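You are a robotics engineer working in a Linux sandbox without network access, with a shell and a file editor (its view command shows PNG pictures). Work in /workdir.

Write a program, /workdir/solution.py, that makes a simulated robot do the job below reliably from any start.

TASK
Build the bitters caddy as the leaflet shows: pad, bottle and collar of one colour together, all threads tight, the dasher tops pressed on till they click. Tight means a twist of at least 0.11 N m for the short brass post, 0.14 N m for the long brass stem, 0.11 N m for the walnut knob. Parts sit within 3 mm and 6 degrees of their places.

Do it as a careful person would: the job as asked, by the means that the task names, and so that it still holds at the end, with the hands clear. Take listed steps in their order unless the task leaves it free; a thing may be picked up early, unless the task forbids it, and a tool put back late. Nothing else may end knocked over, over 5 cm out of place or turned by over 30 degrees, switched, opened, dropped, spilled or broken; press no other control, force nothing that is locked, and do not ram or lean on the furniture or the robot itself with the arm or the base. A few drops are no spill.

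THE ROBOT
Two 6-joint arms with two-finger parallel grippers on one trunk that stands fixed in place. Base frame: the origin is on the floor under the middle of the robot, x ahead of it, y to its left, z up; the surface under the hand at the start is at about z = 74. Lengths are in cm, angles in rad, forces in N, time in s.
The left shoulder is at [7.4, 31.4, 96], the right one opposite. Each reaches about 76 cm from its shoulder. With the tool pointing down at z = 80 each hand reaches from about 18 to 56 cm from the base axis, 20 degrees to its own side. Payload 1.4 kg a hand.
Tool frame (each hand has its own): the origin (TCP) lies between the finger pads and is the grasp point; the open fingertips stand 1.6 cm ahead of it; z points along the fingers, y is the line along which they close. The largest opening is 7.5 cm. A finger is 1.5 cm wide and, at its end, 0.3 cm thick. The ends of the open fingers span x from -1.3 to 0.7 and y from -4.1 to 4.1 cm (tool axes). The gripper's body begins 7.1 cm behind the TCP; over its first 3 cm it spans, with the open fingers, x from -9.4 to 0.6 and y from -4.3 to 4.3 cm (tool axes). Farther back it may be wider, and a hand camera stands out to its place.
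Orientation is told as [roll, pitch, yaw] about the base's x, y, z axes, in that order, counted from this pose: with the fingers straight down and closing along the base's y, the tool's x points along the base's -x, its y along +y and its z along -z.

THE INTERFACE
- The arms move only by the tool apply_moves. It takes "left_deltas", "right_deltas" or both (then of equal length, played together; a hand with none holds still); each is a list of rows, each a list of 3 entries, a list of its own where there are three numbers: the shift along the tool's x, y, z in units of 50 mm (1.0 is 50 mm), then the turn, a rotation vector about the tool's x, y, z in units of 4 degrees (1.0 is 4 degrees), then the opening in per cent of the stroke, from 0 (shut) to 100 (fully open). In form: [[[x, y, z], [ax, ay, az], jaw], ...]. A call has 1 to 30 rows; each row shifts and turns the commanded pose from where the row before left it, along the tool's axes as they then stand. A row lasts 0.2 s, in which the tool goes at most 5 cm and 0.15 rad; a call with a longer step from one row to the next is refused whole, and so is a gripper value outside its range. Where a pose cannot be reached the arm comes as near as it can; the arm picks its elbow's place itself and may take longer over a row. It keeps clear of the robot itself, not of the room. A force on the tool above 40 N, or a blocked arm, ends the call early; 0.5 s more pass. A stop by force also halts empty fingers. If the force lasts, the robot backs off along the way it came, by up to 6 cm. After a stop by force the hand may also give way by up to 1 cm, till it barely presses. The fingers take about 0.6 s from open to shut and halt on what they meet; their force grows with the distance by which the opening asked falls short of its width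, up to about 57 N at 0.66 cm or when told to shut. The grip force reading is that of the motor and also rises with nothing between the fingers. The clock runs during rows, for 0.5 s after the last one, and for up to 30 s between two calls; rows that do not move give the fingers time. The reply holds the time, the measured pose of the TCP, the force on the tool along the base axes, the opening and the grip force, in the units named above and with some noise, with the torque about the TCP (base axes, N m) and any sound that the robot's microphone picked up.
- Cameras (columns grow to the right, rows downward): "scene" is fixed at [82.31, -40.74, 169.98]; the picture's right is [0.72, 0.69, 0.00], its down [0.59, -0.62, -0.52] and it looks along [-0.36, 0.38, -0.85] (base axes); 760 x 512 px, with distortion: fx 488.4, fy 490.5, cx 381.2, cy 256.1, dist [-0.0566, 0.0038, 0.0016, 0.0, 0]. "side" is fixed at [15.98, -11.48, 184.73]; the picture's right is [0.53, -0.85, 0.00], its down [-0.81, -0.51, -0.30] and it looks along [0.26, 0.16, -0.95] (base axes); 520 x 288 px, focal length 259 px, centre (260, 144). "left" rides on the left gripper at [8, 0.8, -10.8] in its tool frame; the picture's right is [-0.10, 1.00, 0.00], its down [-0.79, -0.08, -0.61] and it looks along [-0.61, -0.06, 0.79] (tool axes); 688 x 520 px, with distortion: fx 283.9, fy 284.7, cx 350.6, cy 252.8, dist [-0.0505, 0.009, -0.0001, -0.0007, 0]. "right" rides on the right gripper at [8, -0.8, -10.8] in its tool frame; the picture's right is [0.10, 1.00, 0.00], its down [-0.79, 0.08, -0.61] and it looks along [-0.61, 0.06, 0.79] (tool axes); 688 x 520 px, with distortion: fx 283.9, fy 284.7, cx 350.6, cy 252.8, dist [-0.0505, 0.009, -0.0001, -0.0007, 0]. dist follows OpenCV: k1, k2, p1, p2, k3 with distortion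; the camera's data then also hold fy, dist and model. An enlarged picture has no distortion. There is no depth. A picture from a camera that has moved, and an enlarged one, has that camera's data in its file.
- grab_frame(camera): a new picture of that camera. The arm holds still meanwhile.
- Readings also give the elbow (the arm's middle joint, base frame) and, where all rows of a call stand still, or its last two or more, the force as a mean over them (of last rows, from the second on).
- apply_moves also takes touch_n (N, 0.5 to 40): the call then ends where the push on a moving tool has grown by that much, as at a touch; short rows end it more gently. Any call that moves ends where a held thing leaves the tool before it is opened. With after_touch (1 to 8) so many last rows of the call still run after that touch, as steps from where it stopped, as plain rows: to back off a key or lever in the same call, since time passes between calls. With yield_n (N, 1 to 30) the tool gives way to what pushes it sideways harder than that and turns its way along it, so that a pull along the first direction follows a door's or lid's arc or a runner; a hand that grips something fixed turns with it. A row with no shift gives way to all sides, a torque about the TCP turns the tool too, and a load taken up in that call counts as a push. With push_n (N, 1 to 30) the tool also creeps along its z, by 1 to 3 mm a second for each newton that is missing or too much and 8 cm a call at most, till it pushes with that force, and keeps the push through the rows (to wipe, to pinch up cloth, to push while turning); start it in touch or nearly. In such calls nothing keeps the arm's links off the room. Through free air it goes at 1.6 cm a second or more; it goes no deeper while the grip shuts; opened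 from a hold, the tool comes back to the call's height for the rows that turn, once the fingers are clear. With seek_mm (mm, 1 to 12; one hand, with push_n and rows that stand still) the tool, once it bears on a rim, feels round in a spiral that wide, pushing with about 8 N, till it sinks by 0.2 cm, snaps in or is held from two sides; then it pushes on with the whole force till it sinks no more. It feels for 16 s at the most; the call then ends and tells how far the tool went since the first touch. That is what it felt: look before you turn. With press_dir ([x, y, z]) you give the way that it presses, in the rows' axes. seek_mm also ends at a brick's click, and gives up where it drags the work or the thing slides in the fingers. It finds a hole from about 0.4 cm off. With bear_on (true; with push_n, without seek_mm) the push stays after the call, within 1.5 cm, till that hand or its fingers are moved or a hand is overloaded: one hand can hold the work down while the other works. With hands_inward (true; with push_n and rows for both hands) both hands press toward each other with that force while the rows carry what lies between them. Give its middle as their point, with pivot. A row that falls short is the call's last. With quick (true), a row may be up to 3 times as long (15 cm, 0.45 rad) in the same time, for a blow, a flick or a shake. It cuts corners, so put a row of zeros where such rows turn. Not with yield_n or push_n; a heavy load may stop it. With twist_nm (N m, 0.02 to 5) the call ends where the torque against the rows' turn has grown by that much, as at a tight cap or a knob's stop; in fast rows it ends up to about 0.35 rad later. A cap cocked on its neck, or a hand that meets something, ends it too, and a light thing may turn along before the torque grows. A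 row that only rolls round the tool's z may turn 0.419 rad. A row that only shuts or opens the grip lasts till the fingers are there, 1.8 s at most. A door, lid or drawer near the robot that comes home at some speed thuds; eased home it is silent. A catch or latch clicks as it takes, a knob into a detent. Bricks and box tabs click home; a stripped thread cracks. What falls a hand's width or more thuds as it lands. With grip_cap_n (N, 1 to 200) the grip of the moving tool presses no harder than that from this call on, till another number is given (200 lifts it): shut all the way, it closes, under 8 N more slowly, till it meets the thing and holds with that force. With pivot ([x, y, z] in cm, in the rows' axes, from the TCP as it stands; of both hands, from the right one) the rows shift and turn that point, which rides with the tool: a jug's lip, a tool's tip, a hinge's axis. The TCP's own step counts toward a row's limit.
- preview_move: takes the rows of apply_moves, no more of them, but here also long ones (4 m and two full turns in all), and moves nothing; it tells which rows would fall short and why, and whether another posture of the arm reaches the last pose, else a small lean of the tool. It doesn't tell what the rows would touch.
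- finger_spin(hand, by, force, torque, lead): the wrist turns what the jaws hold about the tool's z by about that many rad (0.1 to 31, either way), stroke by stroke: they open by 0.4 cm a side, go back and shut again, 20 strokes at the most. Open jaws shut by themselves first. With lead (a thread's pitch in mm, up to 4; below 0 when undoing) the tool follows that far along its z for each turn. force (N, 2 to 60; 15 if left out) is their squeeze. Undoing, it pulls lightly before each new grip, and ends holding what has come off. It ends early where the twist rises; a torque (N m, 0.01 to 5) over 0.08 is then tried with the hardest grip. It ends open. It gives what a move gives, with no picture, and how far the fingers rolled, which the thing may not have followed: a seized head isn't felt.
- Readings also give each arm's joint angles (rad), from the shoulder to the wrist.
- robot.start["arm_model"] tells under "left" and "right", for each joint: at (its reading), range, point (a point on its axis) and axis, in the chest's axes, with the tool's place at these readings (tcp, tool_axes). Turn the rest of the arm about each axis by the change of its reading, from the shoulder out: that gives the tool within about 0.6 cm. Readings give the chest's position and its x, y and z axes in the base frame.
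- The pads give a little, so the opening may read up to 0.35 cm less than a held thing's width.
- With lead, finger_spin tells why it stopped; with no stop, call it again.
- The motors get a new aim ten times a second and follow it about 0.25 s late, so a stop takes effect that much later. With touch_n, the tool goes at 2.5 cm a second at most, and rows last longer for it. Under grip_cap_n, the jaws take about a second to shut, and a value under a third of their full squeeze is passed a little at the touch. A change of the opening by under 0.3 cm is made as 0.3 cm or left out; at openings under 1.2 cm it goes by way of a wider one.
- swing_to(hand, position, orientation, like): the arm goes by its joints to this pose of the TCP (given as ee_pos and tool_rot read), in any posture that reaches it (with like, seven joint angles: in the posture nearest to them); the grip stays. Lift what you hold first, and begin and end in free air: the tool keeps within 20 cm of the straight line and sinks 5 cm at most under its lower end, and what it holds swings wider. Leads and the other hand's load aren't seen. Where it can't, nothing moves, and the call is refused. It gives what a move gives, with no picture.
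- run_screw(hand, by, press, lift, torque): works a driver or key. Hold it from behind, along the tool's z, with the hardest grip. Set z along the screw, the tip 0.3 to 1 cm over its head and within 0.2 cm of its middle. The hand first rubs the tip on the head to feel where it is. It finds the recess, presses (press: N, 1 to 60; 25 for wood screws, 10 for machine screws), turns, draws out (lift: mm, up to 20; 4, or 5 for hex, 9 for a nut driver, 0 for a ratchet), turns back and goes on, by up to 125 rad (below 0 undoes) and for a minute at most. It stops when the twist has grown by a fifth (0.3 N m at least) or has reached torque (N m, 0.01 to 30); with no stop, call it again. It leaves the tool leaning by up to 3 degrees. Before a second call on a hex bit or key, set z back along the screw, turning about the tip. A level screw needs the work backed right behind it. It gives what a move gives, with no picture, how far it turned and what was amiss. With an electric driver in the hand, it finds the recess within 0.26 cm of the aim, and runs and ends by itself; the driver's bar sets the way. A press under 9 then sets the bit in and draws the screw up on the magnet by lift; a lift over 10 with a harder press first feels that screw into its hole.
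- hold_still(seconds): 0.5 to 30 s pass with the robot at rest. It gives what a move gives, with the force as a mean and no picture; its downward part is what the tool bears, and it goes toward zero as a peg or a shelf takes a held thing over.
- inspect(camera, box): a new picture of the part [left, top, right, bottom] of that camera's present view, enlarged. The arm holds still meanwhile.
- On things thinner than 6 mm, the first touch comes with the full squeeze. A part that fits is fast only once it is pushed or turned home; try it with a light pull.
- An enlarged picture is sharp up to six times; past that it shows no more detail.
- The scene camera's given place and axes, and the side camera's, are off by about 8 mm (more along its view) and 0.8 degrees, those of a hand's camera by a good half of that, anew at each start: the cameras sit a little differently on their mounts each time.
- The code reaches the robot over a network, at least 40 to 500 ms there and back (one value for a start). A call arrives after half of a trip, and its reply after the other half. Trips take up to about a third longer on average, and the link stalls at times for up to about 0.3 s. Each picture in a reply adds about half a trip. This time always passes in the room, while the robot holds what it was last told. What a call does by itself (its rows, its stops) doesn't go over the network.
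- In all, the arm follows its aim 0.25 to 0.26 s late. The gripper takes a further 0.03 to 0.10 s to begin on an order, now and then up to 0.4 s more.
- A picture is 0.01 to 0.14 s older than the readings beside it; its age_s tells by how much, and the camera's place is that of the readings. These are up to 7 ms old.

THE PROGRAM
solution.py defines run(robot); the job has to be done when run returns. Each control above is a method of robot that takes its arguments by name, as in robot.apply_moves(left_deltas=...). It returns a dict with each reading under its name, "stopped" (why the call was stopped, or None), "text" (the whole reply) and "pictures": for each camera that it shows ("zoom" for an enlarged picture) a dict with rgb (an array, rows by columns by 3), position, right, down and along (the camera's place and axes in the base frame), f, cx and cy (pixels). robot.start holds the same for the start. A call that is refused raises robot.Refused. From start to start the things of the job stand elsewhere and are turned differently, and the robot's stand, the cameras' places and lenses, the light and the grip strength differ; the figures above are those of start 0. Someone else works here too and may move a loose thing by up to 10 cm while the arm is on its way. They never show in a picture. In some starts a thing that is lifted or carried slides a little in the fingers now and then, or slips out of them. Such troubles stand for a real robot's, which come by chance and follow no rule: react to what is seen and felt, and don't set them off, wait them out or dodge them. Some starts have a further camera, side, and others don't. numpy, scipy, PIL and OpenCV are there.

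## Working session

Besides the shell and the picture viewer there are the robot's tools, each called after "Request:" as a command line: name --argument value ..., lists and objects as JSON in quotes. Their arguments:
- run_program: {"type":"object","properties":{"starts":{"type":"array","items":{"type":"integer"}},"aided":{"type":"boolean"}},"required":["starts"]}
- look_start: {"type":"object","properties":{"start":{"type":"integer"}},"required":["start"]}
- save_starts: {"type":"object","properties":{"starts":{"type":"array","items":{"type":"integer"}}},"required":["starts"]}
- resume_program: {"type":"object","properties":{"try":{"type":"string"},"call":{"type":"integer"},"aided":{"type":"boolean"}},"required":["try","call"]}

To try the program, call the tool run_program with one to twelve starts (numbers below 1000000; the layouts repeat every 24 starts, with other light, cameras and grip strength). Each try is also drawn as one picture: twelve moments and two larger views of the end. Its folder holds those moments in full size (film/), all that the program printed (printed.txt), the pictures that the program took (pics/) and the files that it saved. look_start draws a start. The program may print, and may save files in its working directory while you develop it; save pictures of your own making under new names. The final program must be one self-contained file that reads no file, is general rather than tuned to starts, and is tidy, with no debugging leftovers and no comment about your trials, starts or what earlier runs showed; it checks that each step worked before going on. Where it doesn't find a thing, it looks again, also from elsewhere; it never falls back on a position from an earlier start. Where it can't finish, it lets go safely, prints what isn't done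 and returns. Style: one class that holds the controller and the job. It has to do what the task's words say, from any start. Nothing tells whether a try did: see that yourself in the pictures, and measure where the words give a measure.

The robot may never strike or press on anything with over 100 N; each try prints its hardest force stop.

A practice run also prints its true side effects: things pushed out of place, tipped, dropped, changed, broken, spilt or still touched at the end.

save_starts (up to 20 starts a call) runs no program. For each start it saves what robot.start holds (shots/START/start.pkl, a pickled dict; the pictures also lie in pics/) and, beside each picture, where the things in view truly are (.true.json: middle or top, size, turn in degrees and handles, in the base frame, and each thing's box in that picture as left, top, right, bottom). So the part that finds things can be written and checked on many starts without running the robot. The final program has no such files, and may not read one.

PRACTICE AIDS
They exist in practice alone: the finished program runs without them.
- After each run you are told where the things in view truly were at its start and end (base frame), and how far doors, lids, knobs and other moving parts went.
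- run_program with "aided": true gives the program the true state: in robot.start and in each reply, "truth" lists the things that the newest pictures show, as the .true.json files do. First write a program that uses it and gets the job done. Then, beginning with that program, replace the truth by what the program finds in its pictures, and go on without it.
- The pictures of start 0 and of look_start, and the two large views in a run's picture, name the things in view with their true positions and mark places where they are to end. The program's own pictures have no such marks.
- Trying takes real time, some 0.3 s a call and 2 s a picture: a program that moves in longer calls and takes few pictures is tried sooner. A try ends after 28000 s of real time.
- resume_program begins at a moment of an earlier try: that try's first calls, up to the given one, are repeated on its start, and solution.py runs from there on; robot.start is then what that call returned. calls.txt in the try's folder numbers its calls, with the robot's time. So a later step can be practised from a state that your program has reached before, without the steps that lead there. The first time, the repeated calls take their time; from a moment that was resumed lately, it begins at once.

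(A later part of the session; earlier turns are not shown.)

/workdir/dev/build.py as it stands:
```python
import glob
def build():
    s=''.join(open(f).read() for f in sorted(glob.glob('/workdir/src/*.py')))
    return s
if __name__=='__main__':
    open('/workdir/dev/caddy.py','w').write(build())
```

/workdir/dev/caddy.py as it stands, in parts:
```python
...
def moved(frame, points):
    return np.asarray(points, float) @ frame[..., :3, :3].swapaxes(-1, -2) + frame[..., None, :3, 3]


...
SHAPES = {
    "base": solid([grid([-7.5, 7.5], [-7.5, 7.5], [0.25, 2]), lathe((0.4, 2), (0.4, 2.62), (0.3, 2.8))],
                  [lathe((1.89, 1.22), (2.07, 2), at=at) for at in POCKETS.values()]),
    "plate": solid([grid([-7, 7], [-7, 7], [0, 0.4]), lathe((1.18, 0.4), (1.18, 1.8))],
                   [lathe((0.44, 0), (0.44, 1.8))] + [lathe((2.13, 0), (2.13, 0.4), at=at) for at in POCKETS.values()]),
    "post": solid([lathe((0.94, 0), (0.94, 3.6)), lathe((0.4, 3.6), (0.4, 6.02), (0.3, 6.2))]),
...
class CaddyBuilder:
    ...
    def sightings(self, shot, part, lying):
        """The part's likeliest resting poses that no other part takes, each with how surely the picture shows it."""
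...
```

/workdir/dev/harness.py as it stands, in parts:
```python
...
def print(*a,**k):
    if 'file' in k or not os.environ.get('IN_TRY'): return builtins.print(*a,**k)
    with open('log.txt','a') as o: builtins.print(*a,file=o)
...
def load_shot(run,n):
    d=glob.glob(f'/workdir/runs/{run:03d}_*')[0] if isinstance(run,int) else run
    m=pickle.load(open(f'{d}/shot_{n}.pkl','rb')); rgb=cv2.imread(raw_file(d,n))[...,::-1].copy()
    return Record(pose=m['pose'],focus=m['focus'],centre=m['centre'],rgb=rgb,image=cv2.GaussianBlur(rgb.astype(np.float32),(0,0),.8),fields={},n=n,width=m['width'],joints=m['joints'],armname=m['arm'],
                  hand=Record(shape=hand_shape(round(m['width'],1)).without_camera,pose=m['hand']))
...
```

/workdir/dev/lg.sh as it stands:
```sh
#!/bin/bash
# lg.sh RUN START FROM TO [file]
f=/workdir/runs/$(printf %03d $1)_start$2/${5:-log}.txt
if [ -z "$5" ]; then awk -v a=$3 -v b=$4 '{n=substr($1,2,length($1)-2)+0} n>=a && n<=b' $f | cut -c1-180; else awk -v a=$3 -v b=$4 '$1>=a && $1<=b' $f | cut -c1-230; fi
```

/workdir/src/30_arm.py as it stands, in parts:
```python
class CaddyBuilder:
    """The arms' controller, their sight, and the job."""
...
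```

View /workdir/tmp/b.png

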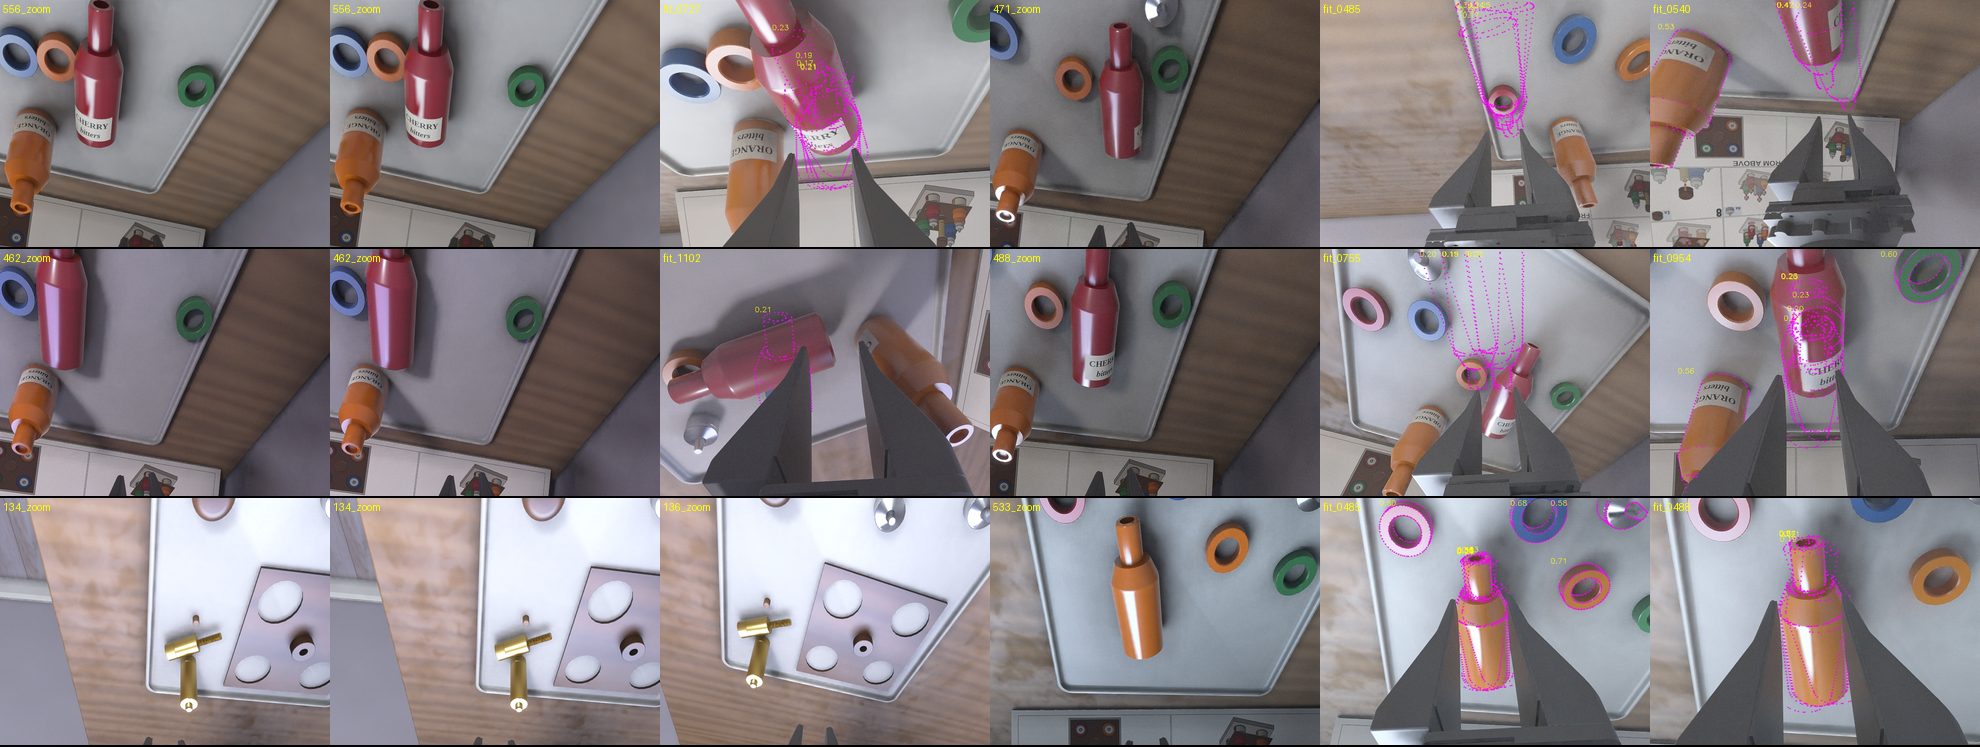

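View /workdir/tmp/a.png

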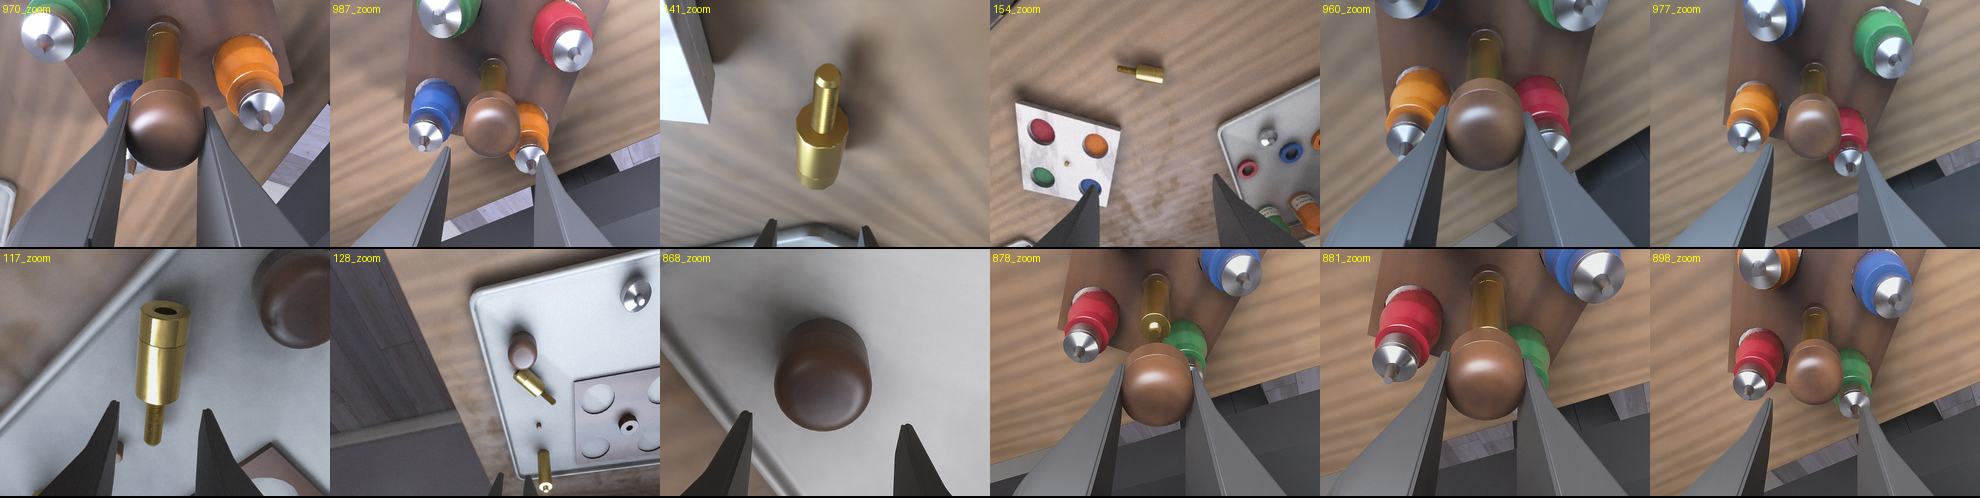

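```bash
cd /workdir; cat > tmp/t2.py <<'E'
import sys; sys.path.insert(0,'/workdir/dev')
from harness import *
def state(run,start,call):
    d=CaddyBuilder.__new__(CaddyBuilder); d.__dict__.update(pickle.load(open(f'/workdir/runs/{run:03d}_start{start}/state_{call}.pkl','rb')))
    for p in d.parts: p.shape=SHAPES[p.kind]
    return d
if __name__=='__main__':
  mode=sys.argv[1]
  for st,call in ((100,496),(123,414),(131,407),(140,432)):
    d=state(37,st,call); part=[p for p in d.parts if p.name=='red bottle'][0]; part.pose=None
    for a in d.arms: a.held=None
    if mode=='free': d.room_for=lambda part,frame:True
    run=f'/workdir/runs/037_start{st}'
    have=sorted(n for n in (int(f.split('_')[-1][:-4]) for f in glob.glob(run+'/shot_*.pkl')) if n>call)[:5]
    for n in have:
        shot=load_shot(run,n); t=time.time()
        r=sorted(d.sightings(shot,part,True),key=lambda f:-f[1])[:3]
        print(st,n,[(round(float(s),2),moved(T,[part.shape.middle])[0].round(1).tolist(),round(np.degrees(np.arctan2(T[1,2],T[0,2])))) for T,s in r],round(time.time()-t,1))
E
python3 tmp/t2.py now; echo; python3 tmp/t2.py free; dev/lg.sh 37 102 488 545 trace | cut -c1-140 | grep -v "^\["
```

```text
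100 501 [(0.43, [57.8, 49.2, 76.1], -167), (0.42, [60.3, 49.6, 76.6], 10), (0.0, [51.7, 47.3, 76.3], -156)] 1.5
100 503 [(0.42, [59.1, 50.7, 76.0], -139), (0.41, [58.3, 48.8, 76.0], 158), (0.37, [60.0, 50.0, 76.8], 11)] 1.6
100 505 [(0.46, [48.7, 46.2, 76.4], 12), (0.44, [58.8, 48.4, 76.0], 159), (0.31, [47.5, 46.2, 76.2], 35)] 1.7
100 507 [(0.48, [57.6, 49.4, 76.1], -167), (0.4, [60.1, 50.0, 76.7], 12), (0.26, [59.9, 47.9, 76.1], -18)] 1.6
100 509 [(0.45, [59.0, 50.5, 76.1], -145), (0.32, [48.4, 45.3, 76.7], 78), (0.06, [62.0, 51.1, 76.3], 90)] 1.7
123 419 [(0.4, [58.7, 45.5, 76.6], -165), (0.39, [49.8, 41.2, 76.3], 9), (0.35, [60.5, 45.9, 76.2], 11)] 1.7
123 421 [(0.37, [58.9, 45.4, 76.2], -166), (0.31, [60.2, 41.5, 76.2], 14), (0.31, [58.5, 44.6, 75.6], -76)] 1.3
123 423 [(0.44, [49.3, 41.0, 76.3], 11), (0.37, [60.5, 45.9, 76.2], 14), (0.19, [60.5, 41.7, 76.3], 14)] 1.6
123 425 [(0.41, [59.3, 46.0, 76.4], -163), (0.36, [60.5, 46.1, 76.2], 11), (0.21, [60.1, 43.8, 76.2], -15)] 1.4
123 427 [(0.58, [58.2, 42.4, 76.6], 103), (0.39, [59.8, 42.7, 76.4], 104), (0.22, [60.4, 41.8, 76.3], 13)] 1.4
131 412 [(0.54, [52.5, 42.3, 76.9], -178), (0.37, [56.3, 42.5, 77.0], 2)] 0.8
131 414 [] 0.0
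131 416 [(0.42, [58.0, 41.9, 76.5], -173), (0.39, [57.2, 41.6, 76.6], -136), (0.0, [56.2, 41.7, 76.4], 5)] 1.1
131 418 [(0.47, [55.9, 42.7, 76.6], 2), (0.46, [55.7, 42.7, 76.7], 2), (0.15, [58.5, 43.0, 76.2], 172)] 1.1
131 420 [(0.53, [52.2, 42.6, 76.8], -178), (0.44, [56.1, 42.7, 76.9], 2), (0.16, [57.7, 43.1, 76.5], 172)] 1.2
140 437 [(0.44, [57.3, 41.6, 76.8], -176), (0.43, [56.3, 38.9, 76.3], 137), (0.43, [57.4, 41.6, 76.8], -176)] 1.3
140 439 [(0.37, [58.4, 40.9, 75.9], 170), (0.32, [57.6, 41.6, 76.5], -177), (0.29, [56.3, 41.4, 76.6], 177)] 1.4
140 441 [(0.43, [58.3, 40.2, 76.4], 165), (0.38, [58.2, 42.0, 76.4], -175), (0.32, [59.7, 40.9, 76.2], 3)] 1.7
140 443 [(0.47, [47.9, 39.3, 76.3], 3), (0.46, [59.0, 40.8, 75.8], 175), (0.42, [57.9, 42.0, 76.4], -177)] 1.6
140 445 [(0.54, [57.7, 42.0, 76.8], -177), (0.51, [57.7, 41.1, 76.8], -172), (0.11, [58.3, 38.4, 76.2], 26)] 1.7

100 501 [(1.04, [53.1, 48.3, 76.2], -169), (0.99, [52.9, 48.3, 76.3], -169), (0.88, [57.2, 49.1, 75.9], 11)] 1.5
100 503 [(1.07, [53.5, 48.7, 76.5], 11), (0.78, [56.7, 49.3, 76.4], 11), (0.78, [57.2, 49.4, 75.8], 11)] 1.4
100 505 [(1.1, [53.2, 48.4, 75.9], -169), (0.91, [57.2, 49.1, 75.7], 12), (0.4, [48.6, 48.5, 76.3], 11)] 1.5
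100 507 [(1.07, [53.0, 48.5, 76.2], -169), (0.91, [57.1, 49.4, 75.9], 11), (0.74, [56.0, 49.1, 76.4], 11)] 1.4
100 509 [(1.06, [53.1, 48.7, 75.9], -169), (0.95, [57.3, 49.4, 75.7], 12), (0.83, [56.9, 49.4, 76.1], 11)] 1.5
123 419 [(1.04, [53.8, 43.1, 76.2], -168), (1.04, [53.8, 43.1, 76.2], -168), (0.81, [57.6, 43.9, 76.2], 12)] 1.5
123 421 [(1.13, [53.6, 43.3, 76.3], -168), (1.13, [53.6, 43.3, 76.3], -168), (1.1, [53.6, 43.3, 76.3], -168)] 1.4
123 423 [(1.11, [53.8, 43.1, 76.1], -168), (0.88, [53.6, 43.0, 76.3], -169), (0.85, [57.6, 43.9, 76.2], 12)] 1.5
123 425 [(1.06, [53.7, 43.3, 76.1], -168), (0.78, [57.5, 44.1, 76.3], 12), (0.77, [53.4, 43.3, 76.5], -168)] 1.5
123 427 [(1.13, [53.7, 43.3, 76.1], -168), (1.12, [53.7, 43.3, 76.1], -168), (0.84, [57.5, 44.1, 76.1], 12)] 1.5
131 412 [(0.82, [55.2, 40.7, 76.2], 3), (0.81, [51.5, 40.5, 76.0], -177), (0.55, [52.4, 42.3, 76.9], -178)] 1.4
131 414 [] 0.0
131 416 [(0.98, [51.4, 40.5, 76.1], -177), (0.84, [55.1, 40.6, 76.5], 3), (0.63, [49.6, 40.3, 76.5], -177)] 1.5
131 418 [(0.81, [51.2, 40.7, 76.1], -176), (0.75, [55.2, 40.9, 76.1], 4), (0.52, [52.4, 42.5, 76.6], -178)] 1.4
131 420 [(1.11, [51.3, 40.8, 76.0], -177), (1.1, [51.3, 40.8, 76.0], -177), (0.84, [55.1, 41.0, 76.3], 4)] 1.6
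140 437 [(1.03, [52.2, 40.2, 75.6], -177), (0.78, [55.7, 40.4, 76.3], 4), (0.5, [52.3, 40.6, 75.5], 178)] 1.5
140 439 [(0.63, [54.6, 40.7, 76.1], 4), (0.4, [52.8, 41.0, 76.3], 20), (0.32, [57.6, 41.6, 76.5], -177)] 1.4
140 441 [(1.0, [52.3, 40.5, 76.0], -177), (0.82, [56.2, 40.7, 76.1], 3), (0.8, [56.2, 40.7, 76.1], 3)] 1.6
140 443 [(1.1, [52.2, 40.6, 76.1], -176), (1.04, [52.2, 40.6, 76.1], -176), (0.59, [50.5, 40.5, 76.3], -176)] 1.6
140 445 [(0.86, [56.1, 40.9, 76.2], 4), (0.85, [56.0, 40.9, 76.3], 4), (0.64, [52.5, 40.7, 76.6], 10)] 1.6
489 apply l 3 t 1074.3 [50.19, 36.39, 80.23] [-0.007, -0.009, 0.208] w 2.81 0.1 F [-1.9, -0.7, 1.1] [0.01, 0.04, -0.02]
490 apply l 7 t 1076.4 [50.29, 36.45, 77.56] [-0.009, -0.011, 0.21] w 2.81 0.0 F [-5.5, -1.1, 1.7] [0.01, 0.03, -0.05]
491 apply l 14 t 1079.8 [50.22, 36.36, 77.38] [-0.012, -0.003, 0.203] w 2.81 0.1 F [1.0, 0.1, 0.9] [-0.02, 0.01, 0.0]
492 apply l 2 t 1081.3 [50.05, 36.3, 77.64] [-0.012, 0.003, 0.202] w 1.72 45.3 F [-2.4, -0.39, 0.27] [0.01, 0.06, 0.02]
493 apply l 10 t 1083.9 [50.02, 36.3, 81.55] [-0.01, 0.009, 0.202] w 1.72 45.4 F [3.1, 0.1, -4.0] [-0.06, -0.01, 0.03]
495 apply l 29 t 1093.4 [23.41, -10.54, 80.19] [-0.004, 0.012, -1.309] w 1.72 45.3 F [-1.5, 2.1, -0.5] [0.07, 0.05, 0.01]
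496 apply l 14 t 1096.8 [23.63, -10.61, 80.13] [-0.004, 0.008, -1.304] w 1.72 45.2 F [-1.4, 3.2, -1.3] [-0.01, 0.04, -0.02]
497 apply l 14 t 1100.2 [23.69, -10.77, 80.49] [-0.005, 0.01, -1.299] w 1.72 45.5 F [-3.8, 9.1, -1.5] [0.0, 0.01, -0.04]
498 apply l 9 t 1102.8 [23.77, -10.76, 77.58] [-0.003, 0.0, -1.297] w 1.72 45.3 F [-0.6, 2.2, 1.0] [-0.03, -0.01, 0.06]
499 apply l 12 t 1106.0 [23.83, -10.79, 77.6] [-0.007, 0.0, -1.295] w 1.72 45.4 F [5.3, -10.8, 0.2] [0.05, -0.03, -0.02]
500 apply l 8 t 1108.2 [23.83, -10.74, 77.59] [-0.01, 0.0, -1.295] w 1.72 45.6 F [-0.6, -0.9, -0.5] [0.0, -0.02, 0.01]
501 apply l 2 t 1109.4 [23.88, -10.81, 77.53] [-0.009, -0.003, -1.295] w 2.89 0.1 F [2.09, -5.23, -0.45] [0.03, 0.02, 0.04]
502 apply l 7 t 1111.5 [23.99, -10.85, 81.65] [-0.009, -0.003, -1.293] w 2.89 0.1 F [-0.4, 0.2, -2.4] [-0.02, -0.07, -0.01]
503 apply l 2 t 1112.5 [24.01, -10.86, 81.65] [-0.009, -0.005, -1.293] w 2.89 0.2 F [-0.41, 0.05, -2.36] [-0.02, 0.0, 0.02]
504 swing l 0 t 1113.3 [23.96, -10.9, 81.6] [-0.009, -0.005, -1.293] w 2.89 0.0 F [0.4, -1.8, 0.0] [0.02, 0.06, -0.01]
505 apply l 16 t 1117.3 [23.83, -10.51, 81.37] [-0.005, -0.74, -1.304] w 2.89 0.1 F [1.6, -4.2, -2.4] [0.04, 0.02, 0.05]
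506 apply l 14 t 1120.7 [23.66, -10.78, 81.58] [-0.01, -0.744, -1.304] w 2.89 0.0 F [0.9, -0.2, -2.9] [-0.04, -0.03, -0.06]
508 apply l 2 t 1122.6 [23.7, -10.3, 81.68] [-0.012, -0.738, -1.29] w 2.89 0.0 F [1.6, -3.1, -1.6] [-0.07, -0.04, -0.03]
509 apply l 14 t 1126.0 [23.7, -10.43, 81.84] [-0.016, -0.744, -1.288] w 2.89 0.0 F [0.8, -0.3, -0.1] [0.02, -0.01, -0.01]
510 apply l 14 t 1129.5 [23.73, -10.65, 82.07] [-0.005, -0.753, -1.297] w 2.89 0.0 F [-0.3, 0.0, -0.8] [-0.01, 0.0, -0.01]
512 apply l 3 t 1131.3 [23.6, -10.46, 80.46] [-0.009, -0.749, -1.295] w 2.89 0.0 F [1.6, -0.4, 2.2] [0.03, -0.02, -0.01]
513 apply l 7 t 1133.3 [23.66, -10.53, 77.55] [-0.009, -0.749, -1.295] w 2.89 0.1 F [0.0, -0.1, 1.7] [0.06, 0.02, 0.04]
514 apply l 14 t 1136.7 [23.72, -10.51, 77.55] [-0.012, -0.749, -1.293] w 2.89 0.0 F [-1.8, 1.4, -0.7] [-0.05, -0.02, 0.01]
515 apply l 2 t 1138.2 [23.76, -10.52, 77.56] [-0.014, -0.75, -1.291] w 1.68 47.7 F [-1.15, 0.8, 0.07] [-0.07, -0.03, 0.0]
516 apply l 10 t 1140.8 [23.43, -10.09, 81.51] [-0.021, -0.721, -1.29] w 1.68 47.7 F [-1.5, 4.9, -3.4] [-0.04, -0.02, -0.05]
518 apply l 30 t 1150.0 [24.21, 28.84, 95.15] [-0.125, 0.488, 0.719] w 1.68 46.9 F [-5.2, -3.9, -3.5] [0.09, -0.06, 0.03]
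519 apply l 7 t 1152.1 [25.49, 29.14, 87.25] [-0.022, 0.667, 0.787] w 1.68 47.7 F [-3.7, -0.8, 0.6] [0.04, 0.08, -0.02]
520 apply l 14 t 1155.5 [25.23, 28.98, 87.27] [-0.025, 0.672, 0.779] w 1.68 47.8 F [0.3, -0.3, -1.6] [0.05, 0.01, 0.02]
521 apply l 14 t 1158.9 [25.23, 28.87, 87.55] [-0.024, 0.679, 0.779] w 1.68 47.2 F [-0.9, 0.8, -1.9] [0.02, -0.04, 0.01]
522 apply l 9 t 1161.4 [24.88, 28.8, 84.65] [-0.021, 0.69, 0.78] w 1.68 47.2 F [0.5, -0.3, 2.2] [0.08, -0.05, -0.05]
523 apply l 12 t 1164.4 [24.91, 28.92, 84.65] [-0.023, 0.691, 0.777] w 1.68 47.6 F [4.2, 1.9, -0.7] [0.06, 0.06, -0.03]
524 apply l 8 t 1166.6 [24.9, 28.9, 84.65] [-0.025, 0.689, 0.773] w 1.68 47.8 F [-1.3, 0.0, -0.7] [-0.05, -0.03, 0.02]
525 apply l 2 t 1167.9 [24.86, 28.86, 84.7] [-0.021, 0.693, 0.773] w 2.89 0.0 F [-1.37, -0.27, -0.77] [-0.04, -0.07, -0.04]
526 apply l 7 t 1169.9 [24.71, 28.77, 89.13] [-0.019, 0.7, 0.77] w 2.89 0.1 F [1.3, 0.5, -3.2] [0.04, -0.02, 0.0]
527 apply l 2 t 1171.2 [24.72, 28.78, 89.13] [-0.021, 0.7, 0.768] w 3.39 0.1 F [-0.05, 0.5, -2.6] [0.04, -0.03, 0.02]
528 swing l 0 t 1172.1 [24.71, 28.82, 89.11] [-0.019, 0.7, 0.772] w 3.39 0.0 F [-0.4, -0.4, 0.6] [0.01, -0.02, 0.02]
529 apply l 13 t 1175.4 [25.47, 29.0, 88.79] [-0.016, -0.012, 0.271] w 3.39 0.1 F [3.5, 0.3, 0.3] [-0.06, 0.02, 0.06]
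530 apply l 14 t 1178.8 [25.42, 29.02, 88.8] [-0.012, -0.012, 0.269] w 3.39 0.1 F [-1.5, -0.5, -0.6] [0.0, -0.03, -0.02]
532 apply l 2 t 1180.3 [25.91, 29.05, 88.67] [0.0, -0.016, 0.248] w 3.39 0.0 F [-3.1, 0.1, -0.3] [-0.07, 0.02, 0.03]
533 apply l 14 t 1183.7 [25.75, 29.16, 88.64] [0.004, -0.01, 0.248] w 3.39 0.0 F [1.2, 0.3, -0.9] [0.03, 0.03, -0.01]
535 apply l 3 t 1185.3 [25.68, 29.15, 87.13] [0.004, -0.014, 0.21] w 3.39 0.0 F [0.4, 0.4, 2.0] [0.02, 0.03, 0.03]
536 apply l 7 t 1187.3 [25.81, 29.15, 84.66] [0.003, -0.016, 0.206] w 3.39 0.1 F [2.4, 0.6, 2.2] [0.03, 0.06, 0.07]
537 apply l 14 t 1190.7 [25.83, 29.2, 84.75] [0.003, -0.016, 0.208] w 3.39 0.1 F [1.5, -0.6, -1.3] [0.01, -0.01, 0.01]
538 apply l 2 t 1192.2 [25.83, 29.19, 84.75] [0.002, -0.016, 0.211] w 1.68 49.9 F [1.55, -0.06, -0.46] [-0.04, 0.03, -0.01]
539 apply l 11 t 1195.0 [25.89, 29.15, 89.24] [0.002, -0.021, 0.211] w 1.68 49.7 F [-0.5, -0.5, -4.1] [-0.01, -0.05, 0.0]
540 apply l 20 t 1199.8 [26.92, -1.0, 90.42] [-0.012, -0.035, -1.026] w 1.68 50.1 F [-1.9, 3.1, -0.3] [0.07, 0.04, 0.07]
541 apply l 4 t 1201.3 [26.79, -0.78, 88.78] [-0.016, -0.026, -1.03] w 1.68 49.5 F [0.9, 1.2, 0.5] [0.06, 0.01, 0.02]
542 apply l 14 t 1204.7 [26.83, -0.54, 88.71] [-0.012, -0.019, -1.025] w 1.68 49.9 F [-2.4, 3.0, -1.9] [-0.01, -0.05, 0.01]
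544 apply l 7 t 1207.2 [26.73, -0.47, 87.32] [-0.005, -0.017, -1.029] w 1.68 50.1 F [0.1, -0.2, 1.8] [0.02, 0.09, -0.02]
545 apply l 14 t 1210.6 [26.78, -0.35, 87.5] [-0.004, -0.012, -1.026] w 1.68 49.8 F [-1.6, 3.2, -1.2] [-0.05, 0.01, 0.01]
```

```bash
cd /workdir; ls; wc -l src/*.py solution.py; cat dev/ed.py; cat tmp/driver.py
```

```text
dev
pics
runs
shots
solution.py
src
start0
tmp
   187 src/10_geometry.py
    68 src/20_models.py
   234 src/30_arm.py
   252 src/40_sight.py
    69 src/50_setup.py
    84 src/55_finding.py
   285 src/60_handling.py
    99 src/70_job.py
  1261 solution.py
  2539 total
import os
def P(f): return f if f.startswith('/') else '/workdir/src/'+f
def sub(f,a,b):
    f=P(f); s=open(f).read(); assert s.count(a)>=1,(f,a); open(f,'w').write(s.replace(a,b,1))
def between(f,a,b,new):
    f=P(f); s=open(f).read(); i=s.index(a); j=s.index(b,i+1) if b else len(s); open(f,'w').write(s[:i]+new+s[j:])
def build(): os.system('python3 /workdir/dev/build.py')
import sys; sys.path.insert(0,'/workdir/dev')
from harness import *
def run(robot):
    d=Dev(robot)
    try: d.build()
    except Exception: d.say(traceback.format_exc()); print(traceback.format_exc()[-300:])
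```

```bash
cd /workdir; cat src/55_finding.py
```

```text
    # ---- Finding the parts ----

    def likely_places(self, shot, part, lying):
        """The poses at which the part might rest in the picture, likeliest first."""
        shape = part.shape
        rests = spin(Z, np.arange(15 if part.kind == "plate" else 1) * np.pi / 30)
        if lying:
            rests = spin(Z, np.arange(32) * np.pi / 16) @ on_its_side(shape)
        tinted = cv2.blur(self.tinted(shot, part.colour), (41, 41))
        shifts, rows = grid(*[np.arange(-14, 14) / 4] * 2, [0]), [np.zeros((0, 5))]
        for tile in grid(np.arange(21, 70, 7), np.arange(-63, 71, 7), [TRAY - 0.25]):
            kept = shifts[sample(tinted, project(shot, tile + shifts + moved(rests[0], [shape.middle])))[:, 0] > 0.05]
            if len(kept):
                scores = np.array([self.scan(shot, shape, at, kept, 0.25, [shot.hand]) for at in pose(tile) @ rests])
                rows.append(np.c_[scores.max(0), scores.argmax(0), tile + kept])
        rows = np.vstack(rows)
        for best in itertools.islice(peaks(rows[:, 0], rows[:, 2:], 1.5), 30):
            yield pose(rows[best, 2:]) @ rests[int(rows[best, 1])]

    def room_for(self, part, frame):
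        return self.clearance(part.shape, frame[None], self.known(part), 0)[0] > -0.2

    def sightings(self, shot, part, lying):
        """The part's likeliest resting poses that no other part takes, each with how surely the picture shows it."""
        def shown(frame):
            return self.room_for(part, frame) * in_view(shot, moved(frame, part.shape.cloud), covers).mean()

        covers = [shot.hand, *self.known(part)]
        places = (frame for frame in self.likely_places(shot, part, lying) if shown(frame) > 0.6)
        for frame in itertools.islice(places, 5):
            sure, frame = self.compare(shot, part, frame, 1.3, [1, 1, 0.3, 0.008, 0.008, 0.1])
            yield frame, sure * min(1, shown(frame) / 0.9)

    def recognise(self, shots, part, least, fallen):
        """Gives a missing part the pose that the pictures show best, if they show it well enough."""
        best, may_lie = (None, least), fallen and part.kind not in ("plate", "collar")
        for lying, shot in itertools.product([False] + [True] * may_lie, shots):
            if best[1] < 0.95:
                best = surest([best, *self.sightings(shot, part, lying)])
        part.pose = best[0]

    def overview(self, at, turn):
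        """A list with a wide picture of the table round a place, or an empty one if no hand can take it."""
        arm = self.left if at[1] > WORK[1] else self.right
        self.park(self.other(arm))
        point = np.r_[at, TRAY + 1]
        if not self.view(arm, point, 36, turn, 0, TRAY + 14):
            return []
        return [self.look(arm, point + grid([-9, 9], [-9, 9], [0]), 4)]

    def survey(self):
        """Looks the table over, and knows the parts by the pictures, the most telling kinds first."""
        shots = [shot for at in LOOKOUTS for shot in self.overview(at, 0)]
        for part in sorted(self.parts[1:], key=lambda part: list(KINDS).index(part.kind)):
            if part.pose is None:
                self.recognise(shots, part, 0.7, part.colour == "brass")

    def find(self, part):
        """Looks for a part from ever more sides, beginning where it was last seen."""
        places = sorted([*LOOKOUTS, (50, 3), (28, -12), (28, 14)], key=lambda at: norm(at - part.last_seen))
        around = part.last_seen + [(0, 0), (0, 9), (0, -9), (8, 0), (-8, 0)]
        for turn, least in ((0, 0.85), (0.7, 0.7), (-0.7, 0.6)):
            shots = []
            for at in [*around.clip([27, -55], [60, 60]), *places]:
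                if part.pose is None:
                    shots += self.overview(at, turn)
                    self.recognise(shots[-1:], part, least, True)
        if part.pose is None:
            raise RuntimeError(f"the {part.name} isn't to be found")

    def find_caddy(self, arm):
        """Looks for what is built so far from further off, in case it has been pushed or turned."""
        for turn in (0, 0.8, -0.8):
            point = self.base.pose[:3, 3] + 4 * Z
            if self.view(arm, point, 38, turn, 0, TABLE + 22):
                shot = self.look(arm, point + grid([-8, 8], [-8, 8], [0]), 10)
                if self.sight_caddy(shot, 11, sorted(np.arange(-7, 8) * 0.1, key=abs)):
                    return
        raise RuntimeError("the caddy isn't to be found")

    @staticmethod
    def lose(part):
        part.last_seen, part.pose, part.on, part.done = part.pose[:2, 3], None, False, False
```

```bash
cd /workdir; cat src/10_geometry.py src/20_models.py
```

```text
"""Builds the bitters caddy with two soft arms, guided by their hand cameras.

Lengths are in cm, angles in rad, and a pose is a 4 x 4 matrix. Every part is a solid model whose
edges are fitted to the pictures. The same models tell what hides what, and what would touch what.
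"""
import itertools
from functools import lru_cache
from types import SimpleNamespace as Record

import cv2
import numpy as np
from numpy.linalg import inv, norm
from scipy.optimize import least_squares
from scipy.spatial import ConvexHull
from scipy.spatial.transform import Rotation

X, Y, Z = np.eye(3)
LEVEL = np.array([X, Y])
QUARTERS, HEADINGS = np.arange(4) * np.pi / 2, np.arange(24) * np.pi / 12
FINGERS_DOWN = np.diag([-1.0, 1.0, -1.0, 1.0])


def pose(at=(0, 0, 0), turn=(0, 0, 0)):
    """The pose, or poses, with this origin and rotation vector."""
    at, turn = np.broadcast_arrays(np.array(at, float), np.array(turn, float))
    result = np.tile(np.eye(4), at.shape[:-1] + (1, 1))
    result[..., :3, 3] = at
    result[..., :3, :3] = Rotation.from_rotvec(turn.reshape(-1, 3).copy()).as_matrix().reshape(at.shape + (3,))
    return result


def spin(axis, angles):
    return pose(turn=np.multiply.outer(angles, axis))


def moved(frame, points):
    return np.asarray(points, float) @ frame[..., :3, :3].swapaxes(-1, -2) + frame[..., None, :3, 3]


def difference(start, end):
    """Shift and rotation vector, along the outer axes, that lead from one pose to another."""
    turn = end[..., :3, :3] @ start[..., :3, :3].swapaxes(-1, -2)
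    shift = end[..., :3, 3] - start[..., :3, 3]
    return np.concatenate([shift, Rotation.from_matrix(turn.reshape(-1, 3, 3)).as_rotvec().reshape(shift.shape)], -1)


def stepped(start, steps):
    """The poses that these differences lead to."""
    return pose(start[:3, 3] + steps[..., :3], steps[..., 3:]) @ pose(-start[:3, 3]) @ start


def grid(*axes):
    return np.array(list(itertools.product(*axes)), float)


def lathe(*profile, at=(0, 0), sides=48):
    """Corners of a convex round piece, from its (radius, height) pairs."""
    angles = np.arange(sides) * 2 * np.pi / sides
    return np.array([(at[0] + r * np.cos(a), at[1] + r * np.sin(a), z) for r, z in profile for a in angles])


def along_edges(starts, ends, count):
    """Evenly spread points on a set of edges, and the edges' directions there."""
    lengths = norm(ends - starts, axis=1)
    total = np.cumsum(lengths)
    marks = (np.arange(count) + 0.5) * total[-1] / count
    which = np.searchsorted(total, marks)
    ways = (ends - starts)[which] / lengths[which, None]
    return ends[which] - ways * (total[which] - marks)[:, None], ways


def solid(pieces, holes=()):
    """A model made of convex pieces less convex holes, each given by its corners."""
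    planes, edges = [], []
    for number, corners in enumerate([*pieces, *holes]):
        hull = ConvexHull(corners)
        planes.append(np.unique(hull.equations.round(6), axis=0))
        face, corner = np.nonzero(hull.neighbors > np.arange(len(hull.neighbors))[:, None])
        found = np.stack([corners[hull.simplices[face, corner - 1]], corners[hull.simplices[face, corner - 2]],
                          hull.equations[face, :3], hull.equations[hull.neighbors[face, corner], :3]], 1)
        flatness = (found[:, 2] * found[:, 3]).sum(1)
        edges.append(found[flatness < (0.99999 if number < len(pieces) else 0.8)])
    skin = np.vstack(edges[:len(pieces)])
    cloud = np.vstack([along_edges(skin[:, 0], skin[:, 1], 233)[0], *(p[::1 + len(p) // 24] for p in pieces)])
    middle = (cloud.min(0) + cloud.max(0)) / 2
    return Record(pieces=planes[:len(pieces)], holes=planes[len(pieces):], edges=np.vstack(edges), cloud=cloud,
                  middle=middle, radius=norm(cloud - middle, axis=1).max(), height=cloud[:, 2].max())


def on_its_side(shape):
    """The pose of a round shape that lies with its middle over the origin and its top along x."""
    return pose(shape.cloud[:, 0].max() * Z, Y * np.pi / 2) @ pose(-shape.middle)


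def lies(frame):
    return frame[2, 2] < 0.6


def hidden(shape, points, eye):
    """Which points the shape hides from the eye, all in the shape's own frame."""
    def inside(planes, margin):
        depth = points @ planes[:, :3].T + planes[:, 3] + margin
        rate = (eye - points) @ planes[:, :3].T + 1e-12
        return (np.where(rate < 0, -depth / rate, 0).max(1).clip(0), np.where(rate > 0, -depth / rate, 1).min(1))

    gaps = [inside(planes, -0.02) for planes in shape.holes]
    result = np.zeros(len(points), bool)
    for planes in shape.pieces:
        enter, leave = inside(planes, 0.015)
        blocked = enter < leave
        for begin, end in gaps:
            blocked &= (begin > enter) | (end < leave)
        result |= blocked
    return result


def outside(shape, points):
    """About how far the points lie outside the shape, leaving its holes out of account."""
    return np.min([(points @ planes[:, :3].T + planes[:, 3]).max(-1) for planes in shape.pieces], 0)


def project(shot, points):
    local = (points - shot.pose[:3, 3]) @ shot.pose[:3, :3]
    return local[..., :2] / local[..., 2:].clip(0.1) * shot.focus + shot.centre


def in_view(shot, points, covers):
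    """Which points lie within the picture with nothing before them."""
    pixels = project(shot, points)
    seen = ((pixels > 4) & (pixels < np.array(shot.image.shape[1::-1]) - 5)).all(1)
    for cover in covers:
        local = moved(inv(cover.pose), np.vstack([points, shot.pose[:3, 3]]))
        rays = (local[:-1] - local[-1]) / norm(local[:-1] - local[-1], axis=1, keepdims=True)
        near = seen & (norm(np.cross(rays, cover.shape.middle - local[-1]), axis=1) < cover.shape.radius)
        if near.any():
            seen[near] = ~hidden(cover.shape, local[:-1][near], local[-1])
    return seen


def peaks(scores, places, apart):
    """The indices of the highest scores whose places lie apart, best first."""
    left = np.ones(len(scores), bool)
    while left.any():
        best = np.where(left, scores, -np.inf).argmax()
        left &= norm(places - places[best], axis=1) > apart
        yield best


def surest(findings):
    """The best of some pairs of a pose and how well a picture bears it out."""
    return max(findings, key=lambda finding: finding[1])


def sample(image, pixels):
    pixels = np.asarray(pixels, np.float32).reshape(len(pixels), -1, 2)
    return cv2.remap(image, pixels, None, cv2.INTER_LINEAR, borderMode=cv2.BORDER_CONSTANT)


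def kinematics(chain, joints):
    """The tool's pose and Jacobian for one or many sets of joint angles."""
    angles = (np.asarray(joints) - chain.rest)[..., None, None]
    links = np.eye(4) + np.sin(angles) * chain.twists + (1 - np.cos(angles)) * (chain.twists @ chain.twists)
    frames = list(itertools.accumulate(np.moveaxis(links, -3, 0), np.matmul, initial=chain.foot))
    tool = frames[-1] @ chain.tool
    lines = np.stack(frames[1:], -3)[..., :3, :] @ chain.lines
    sweep = np.cross(lines[..., 0], tool[..., None, :3, 3] - lines[..., 1])
    return tool, np.concatenate([sweep, lines[..., 0]], -1).swapaxes(-1, -2)


def joints_for(chain, tools, joints, limits=(-9, 9)):
    """Joint angles for one or many tool poses, found from a guess, and whether they get there."""
    scale = np.array([1, 1, 1, 15, 15, 15])
    for _ in range(25):
        now, jacobian = kinematics(chain, joints)
        miss, jacobian = difference(now, tools) * scale, jacobian * scale[:, None]
        if abs(miss).max() < 1e-4:
            break
        step = np.linalg.solve(jacobian.swapaxes(-1, -2) @ jacobian + 0.3 * np.eye(6),
                               jacobian.swapaxes(-1, -2) @ miss[..., None])[..., 0]
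        joints = np.clip(joints + step / np.maximum(1, abs(step).max(-1, keepdims=True) / 0.4), *limits)
    return joints, norm(miss, axis=-1) < 0.02


def aimed(point, heading, lean, spot):
    """Tool poses that bring a spot of the tool to a point, leaning outward along a heading."""
    return pose(point) @ spin(Z, heading) @ spin(-Y, lean) @ FINGERS_DOWN @ pose(-np.asarray(spot))


TABLE, TRAY = 74.0, 74.5
WORK = np.array([31.0, 1.0])  # where the base is built on
LOOKOUTS = [(30, -22), (44, -22), (58, -22), (58, -42), (44, -42), (30, -40),
            (30, 28), (44, 28), (57, 28), (57, 49), (44, 49), (30, 47)]
POCKETS = {"blue": (-4.1, 4.1), "green": (4.1, 4.1), "red": (4.1, -4.1), "orange": (-4.1, -4.1)}
HUES = {"blue": (220, 25, 0.4), "green": (135, 35, 0.27), "red": (347, 17, 0.43), "orange": (24, 12, 0.6),
        "brass": (45, 15, 0.35)}
SHAPES = {
    "base": solid([grid([-7.5, 7.5], [-7.5, 7.5], [0.25, 2]), lathe((0.4, 2), (0.4, 2.62), (0.3, 2.8))],
                  [lathe((1.89, 1.22), (2.07, 2), at=at) for at in POCKETS.values()]),
    "plate": solid([grid([-7, 7], [-7, 7], [0, 0.4]), lathe((1.18, 0.4), (1.18, 1.8))],
                   [lathe((0.44, 0), (0.44, 1.8))] + [lathe((2.13, 0), (2.13, 0.4), at=at) for at in POCKETS.values()]),
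    "post": solid([lathe((0.94, 0), (0.94, 3.6)), lathe((0.4, 3.6), (0.4, 6.02), (0.3, 6.2))]),
    "stem": solid([lathe((0.95, 0), (0.95, 7)), lathe((0.4, 7), (0.4, 7.62), (0.3, 7.8))]),
    "knob": solid([lathe((1.6, 0), *((0.9 + 0.7 * np.cos(a), 1.9 + 0.7 * np.sin(a))
                                     for a in np.linspace(0, np.pi / 2, 7)))]),
    "bottle": solid([lathe((1.99, 0), (1.99, 6.8), (1.3, 8.4)), lathe((0.9, 8.4), (0.9, 10.8))],
                    [lathe((0.54, 8.5), (0.54, 10.8))]),
    "collar": solid([lathe((1.64, 0), (1.64, 1.1))], [lathe((1.06, 0), (1.06, 1.1))]),
    "dasher": solid([lathe((1.25, 0), (1.25, 1.18)), lathe((1.25, 1.18), (1.25, 1.49), (0.4, 1.9)),
                     lathe((0.4, 1.9), (0.25, 3))]),
}
# For each kind of part: the height on its axis where it is held, its width there, and the squeeze in N; how far above
# its seat it is lined up, meets its host, and rests once slipped on; and the share of its edges that pictures show.
KINDS = {kind: Record(**dict(zip(("hold", "width", "squeeze", "hovers", "meets", "rests", "clear"), values)))
         for kind, values in {"plate": (1.25, 2.36, 60, 8, 2.6, 0, 0.85),
                              "bottle": (9.6, 1.8, 50, 2.8, 0.78, 0, 0.55),
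                              "stem": (5.6, 1.9, 45, 3, 0.8, 0.37, 0.8),
                              "collar": (0.8, 3.28, 25, 4.8, 2.6, 0, 0.75),
                              "knob": (1.1, 3.2, 30, 4.2, 0.8, 0.75, 0.95),
                              "post": (2.6, 1.87, 35, 3, 0.8, 0.37, 0.75),
                              "dasher": (0.95, 2.5, 200, 3.6, 1.18, 0.3, 0.7)}.items()}
# For each thread: the twist in N m that counts as tight, and a squeeze at which the fingers slip soon after it.
THREADS = {"post": (0.11, 200), "stem": (0.14, 200), "knob": (0.11, 30)}
STEEPEST, ASKEW = 0.7, -0.84  # the hand's greatest lean over the table, and its lean against a part to be stood up
PITCH = 0.125
TRUNK = Record(pose=np.eye(4), shape=solid([grid([-15, 16], [-45, 45], [82, 87.5])] + [
    lathe((5.5, 87), (5.5, 106), at=(7.4, y), sides=12) for y in (31.4, -31.4)]))  # a shelf and two shoulders
RIMS = Record(pose=np.eye(4), shape=solid([grid([37, 70], [-70, 70], [TABLE, TABLE + 1.5])]))  # where trays may be
PAD = np.array([0.05, 0, 1.1])  # the spot between the fingertips that holds things


@lru_cache(maxsize=None)
def hand_shape(width, tips_only=False):
    """The gripper in its tool frame, at this opening."""
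    def level(z, thick):
        return grid([0.65, max(-0.465 - 0.92 * (1.6 - z), -7.5)], [width / 2, width / 2 + thick], [z])

    def pair(*levels):
        return [np.vstack(levels) * [1, side, 1] for side in (1, -1)]

    if tips_only:
        return solid(pair(level(1.6, 0.27), level(0.2, 0.522)))
    fingers = pair(level(1.6, 0.27), level(-1.1, 0.755)) + pair(level(-1.1, 0.755), level(-4, 2), level(-7.1, 2.5))
    body = np.vstack([grid([0.65], [-4.3, 4.3], [-7.1, -26]), grid([-9.7], [-4.3, 4.3], [-5.3, -26])])
    camera = np.vstack([grid([6.5, 10], [-2.5, 2.5], [-9.2, -13.5]), grid([0], [-1.5, 1.5], [-13, -16])])
    shape = solid([*fingers, body, camera])
    shape.without_camera = Record(pieces=shape.pieces[:-1], holes=[], middle=shape.middle, radius=shape.radius)
    return shape


JOINTS = [0, 1, 3, 4, 5, 6]
PLAY = np.array([5, 12, 12, 9, 4, 7]) * 1e-3          # how far friction lets each joint lag behind its aim
SHAKE = np.array([3, 13, -10, 5, 7, 7]) * 1e-3        # a to and fro of the aims that just overcomes that friction
STIFFNESS = np.array([80, 80, 80, 25, 10, 10]) * 100  # N cm per rad
STROKE = 7.5
```

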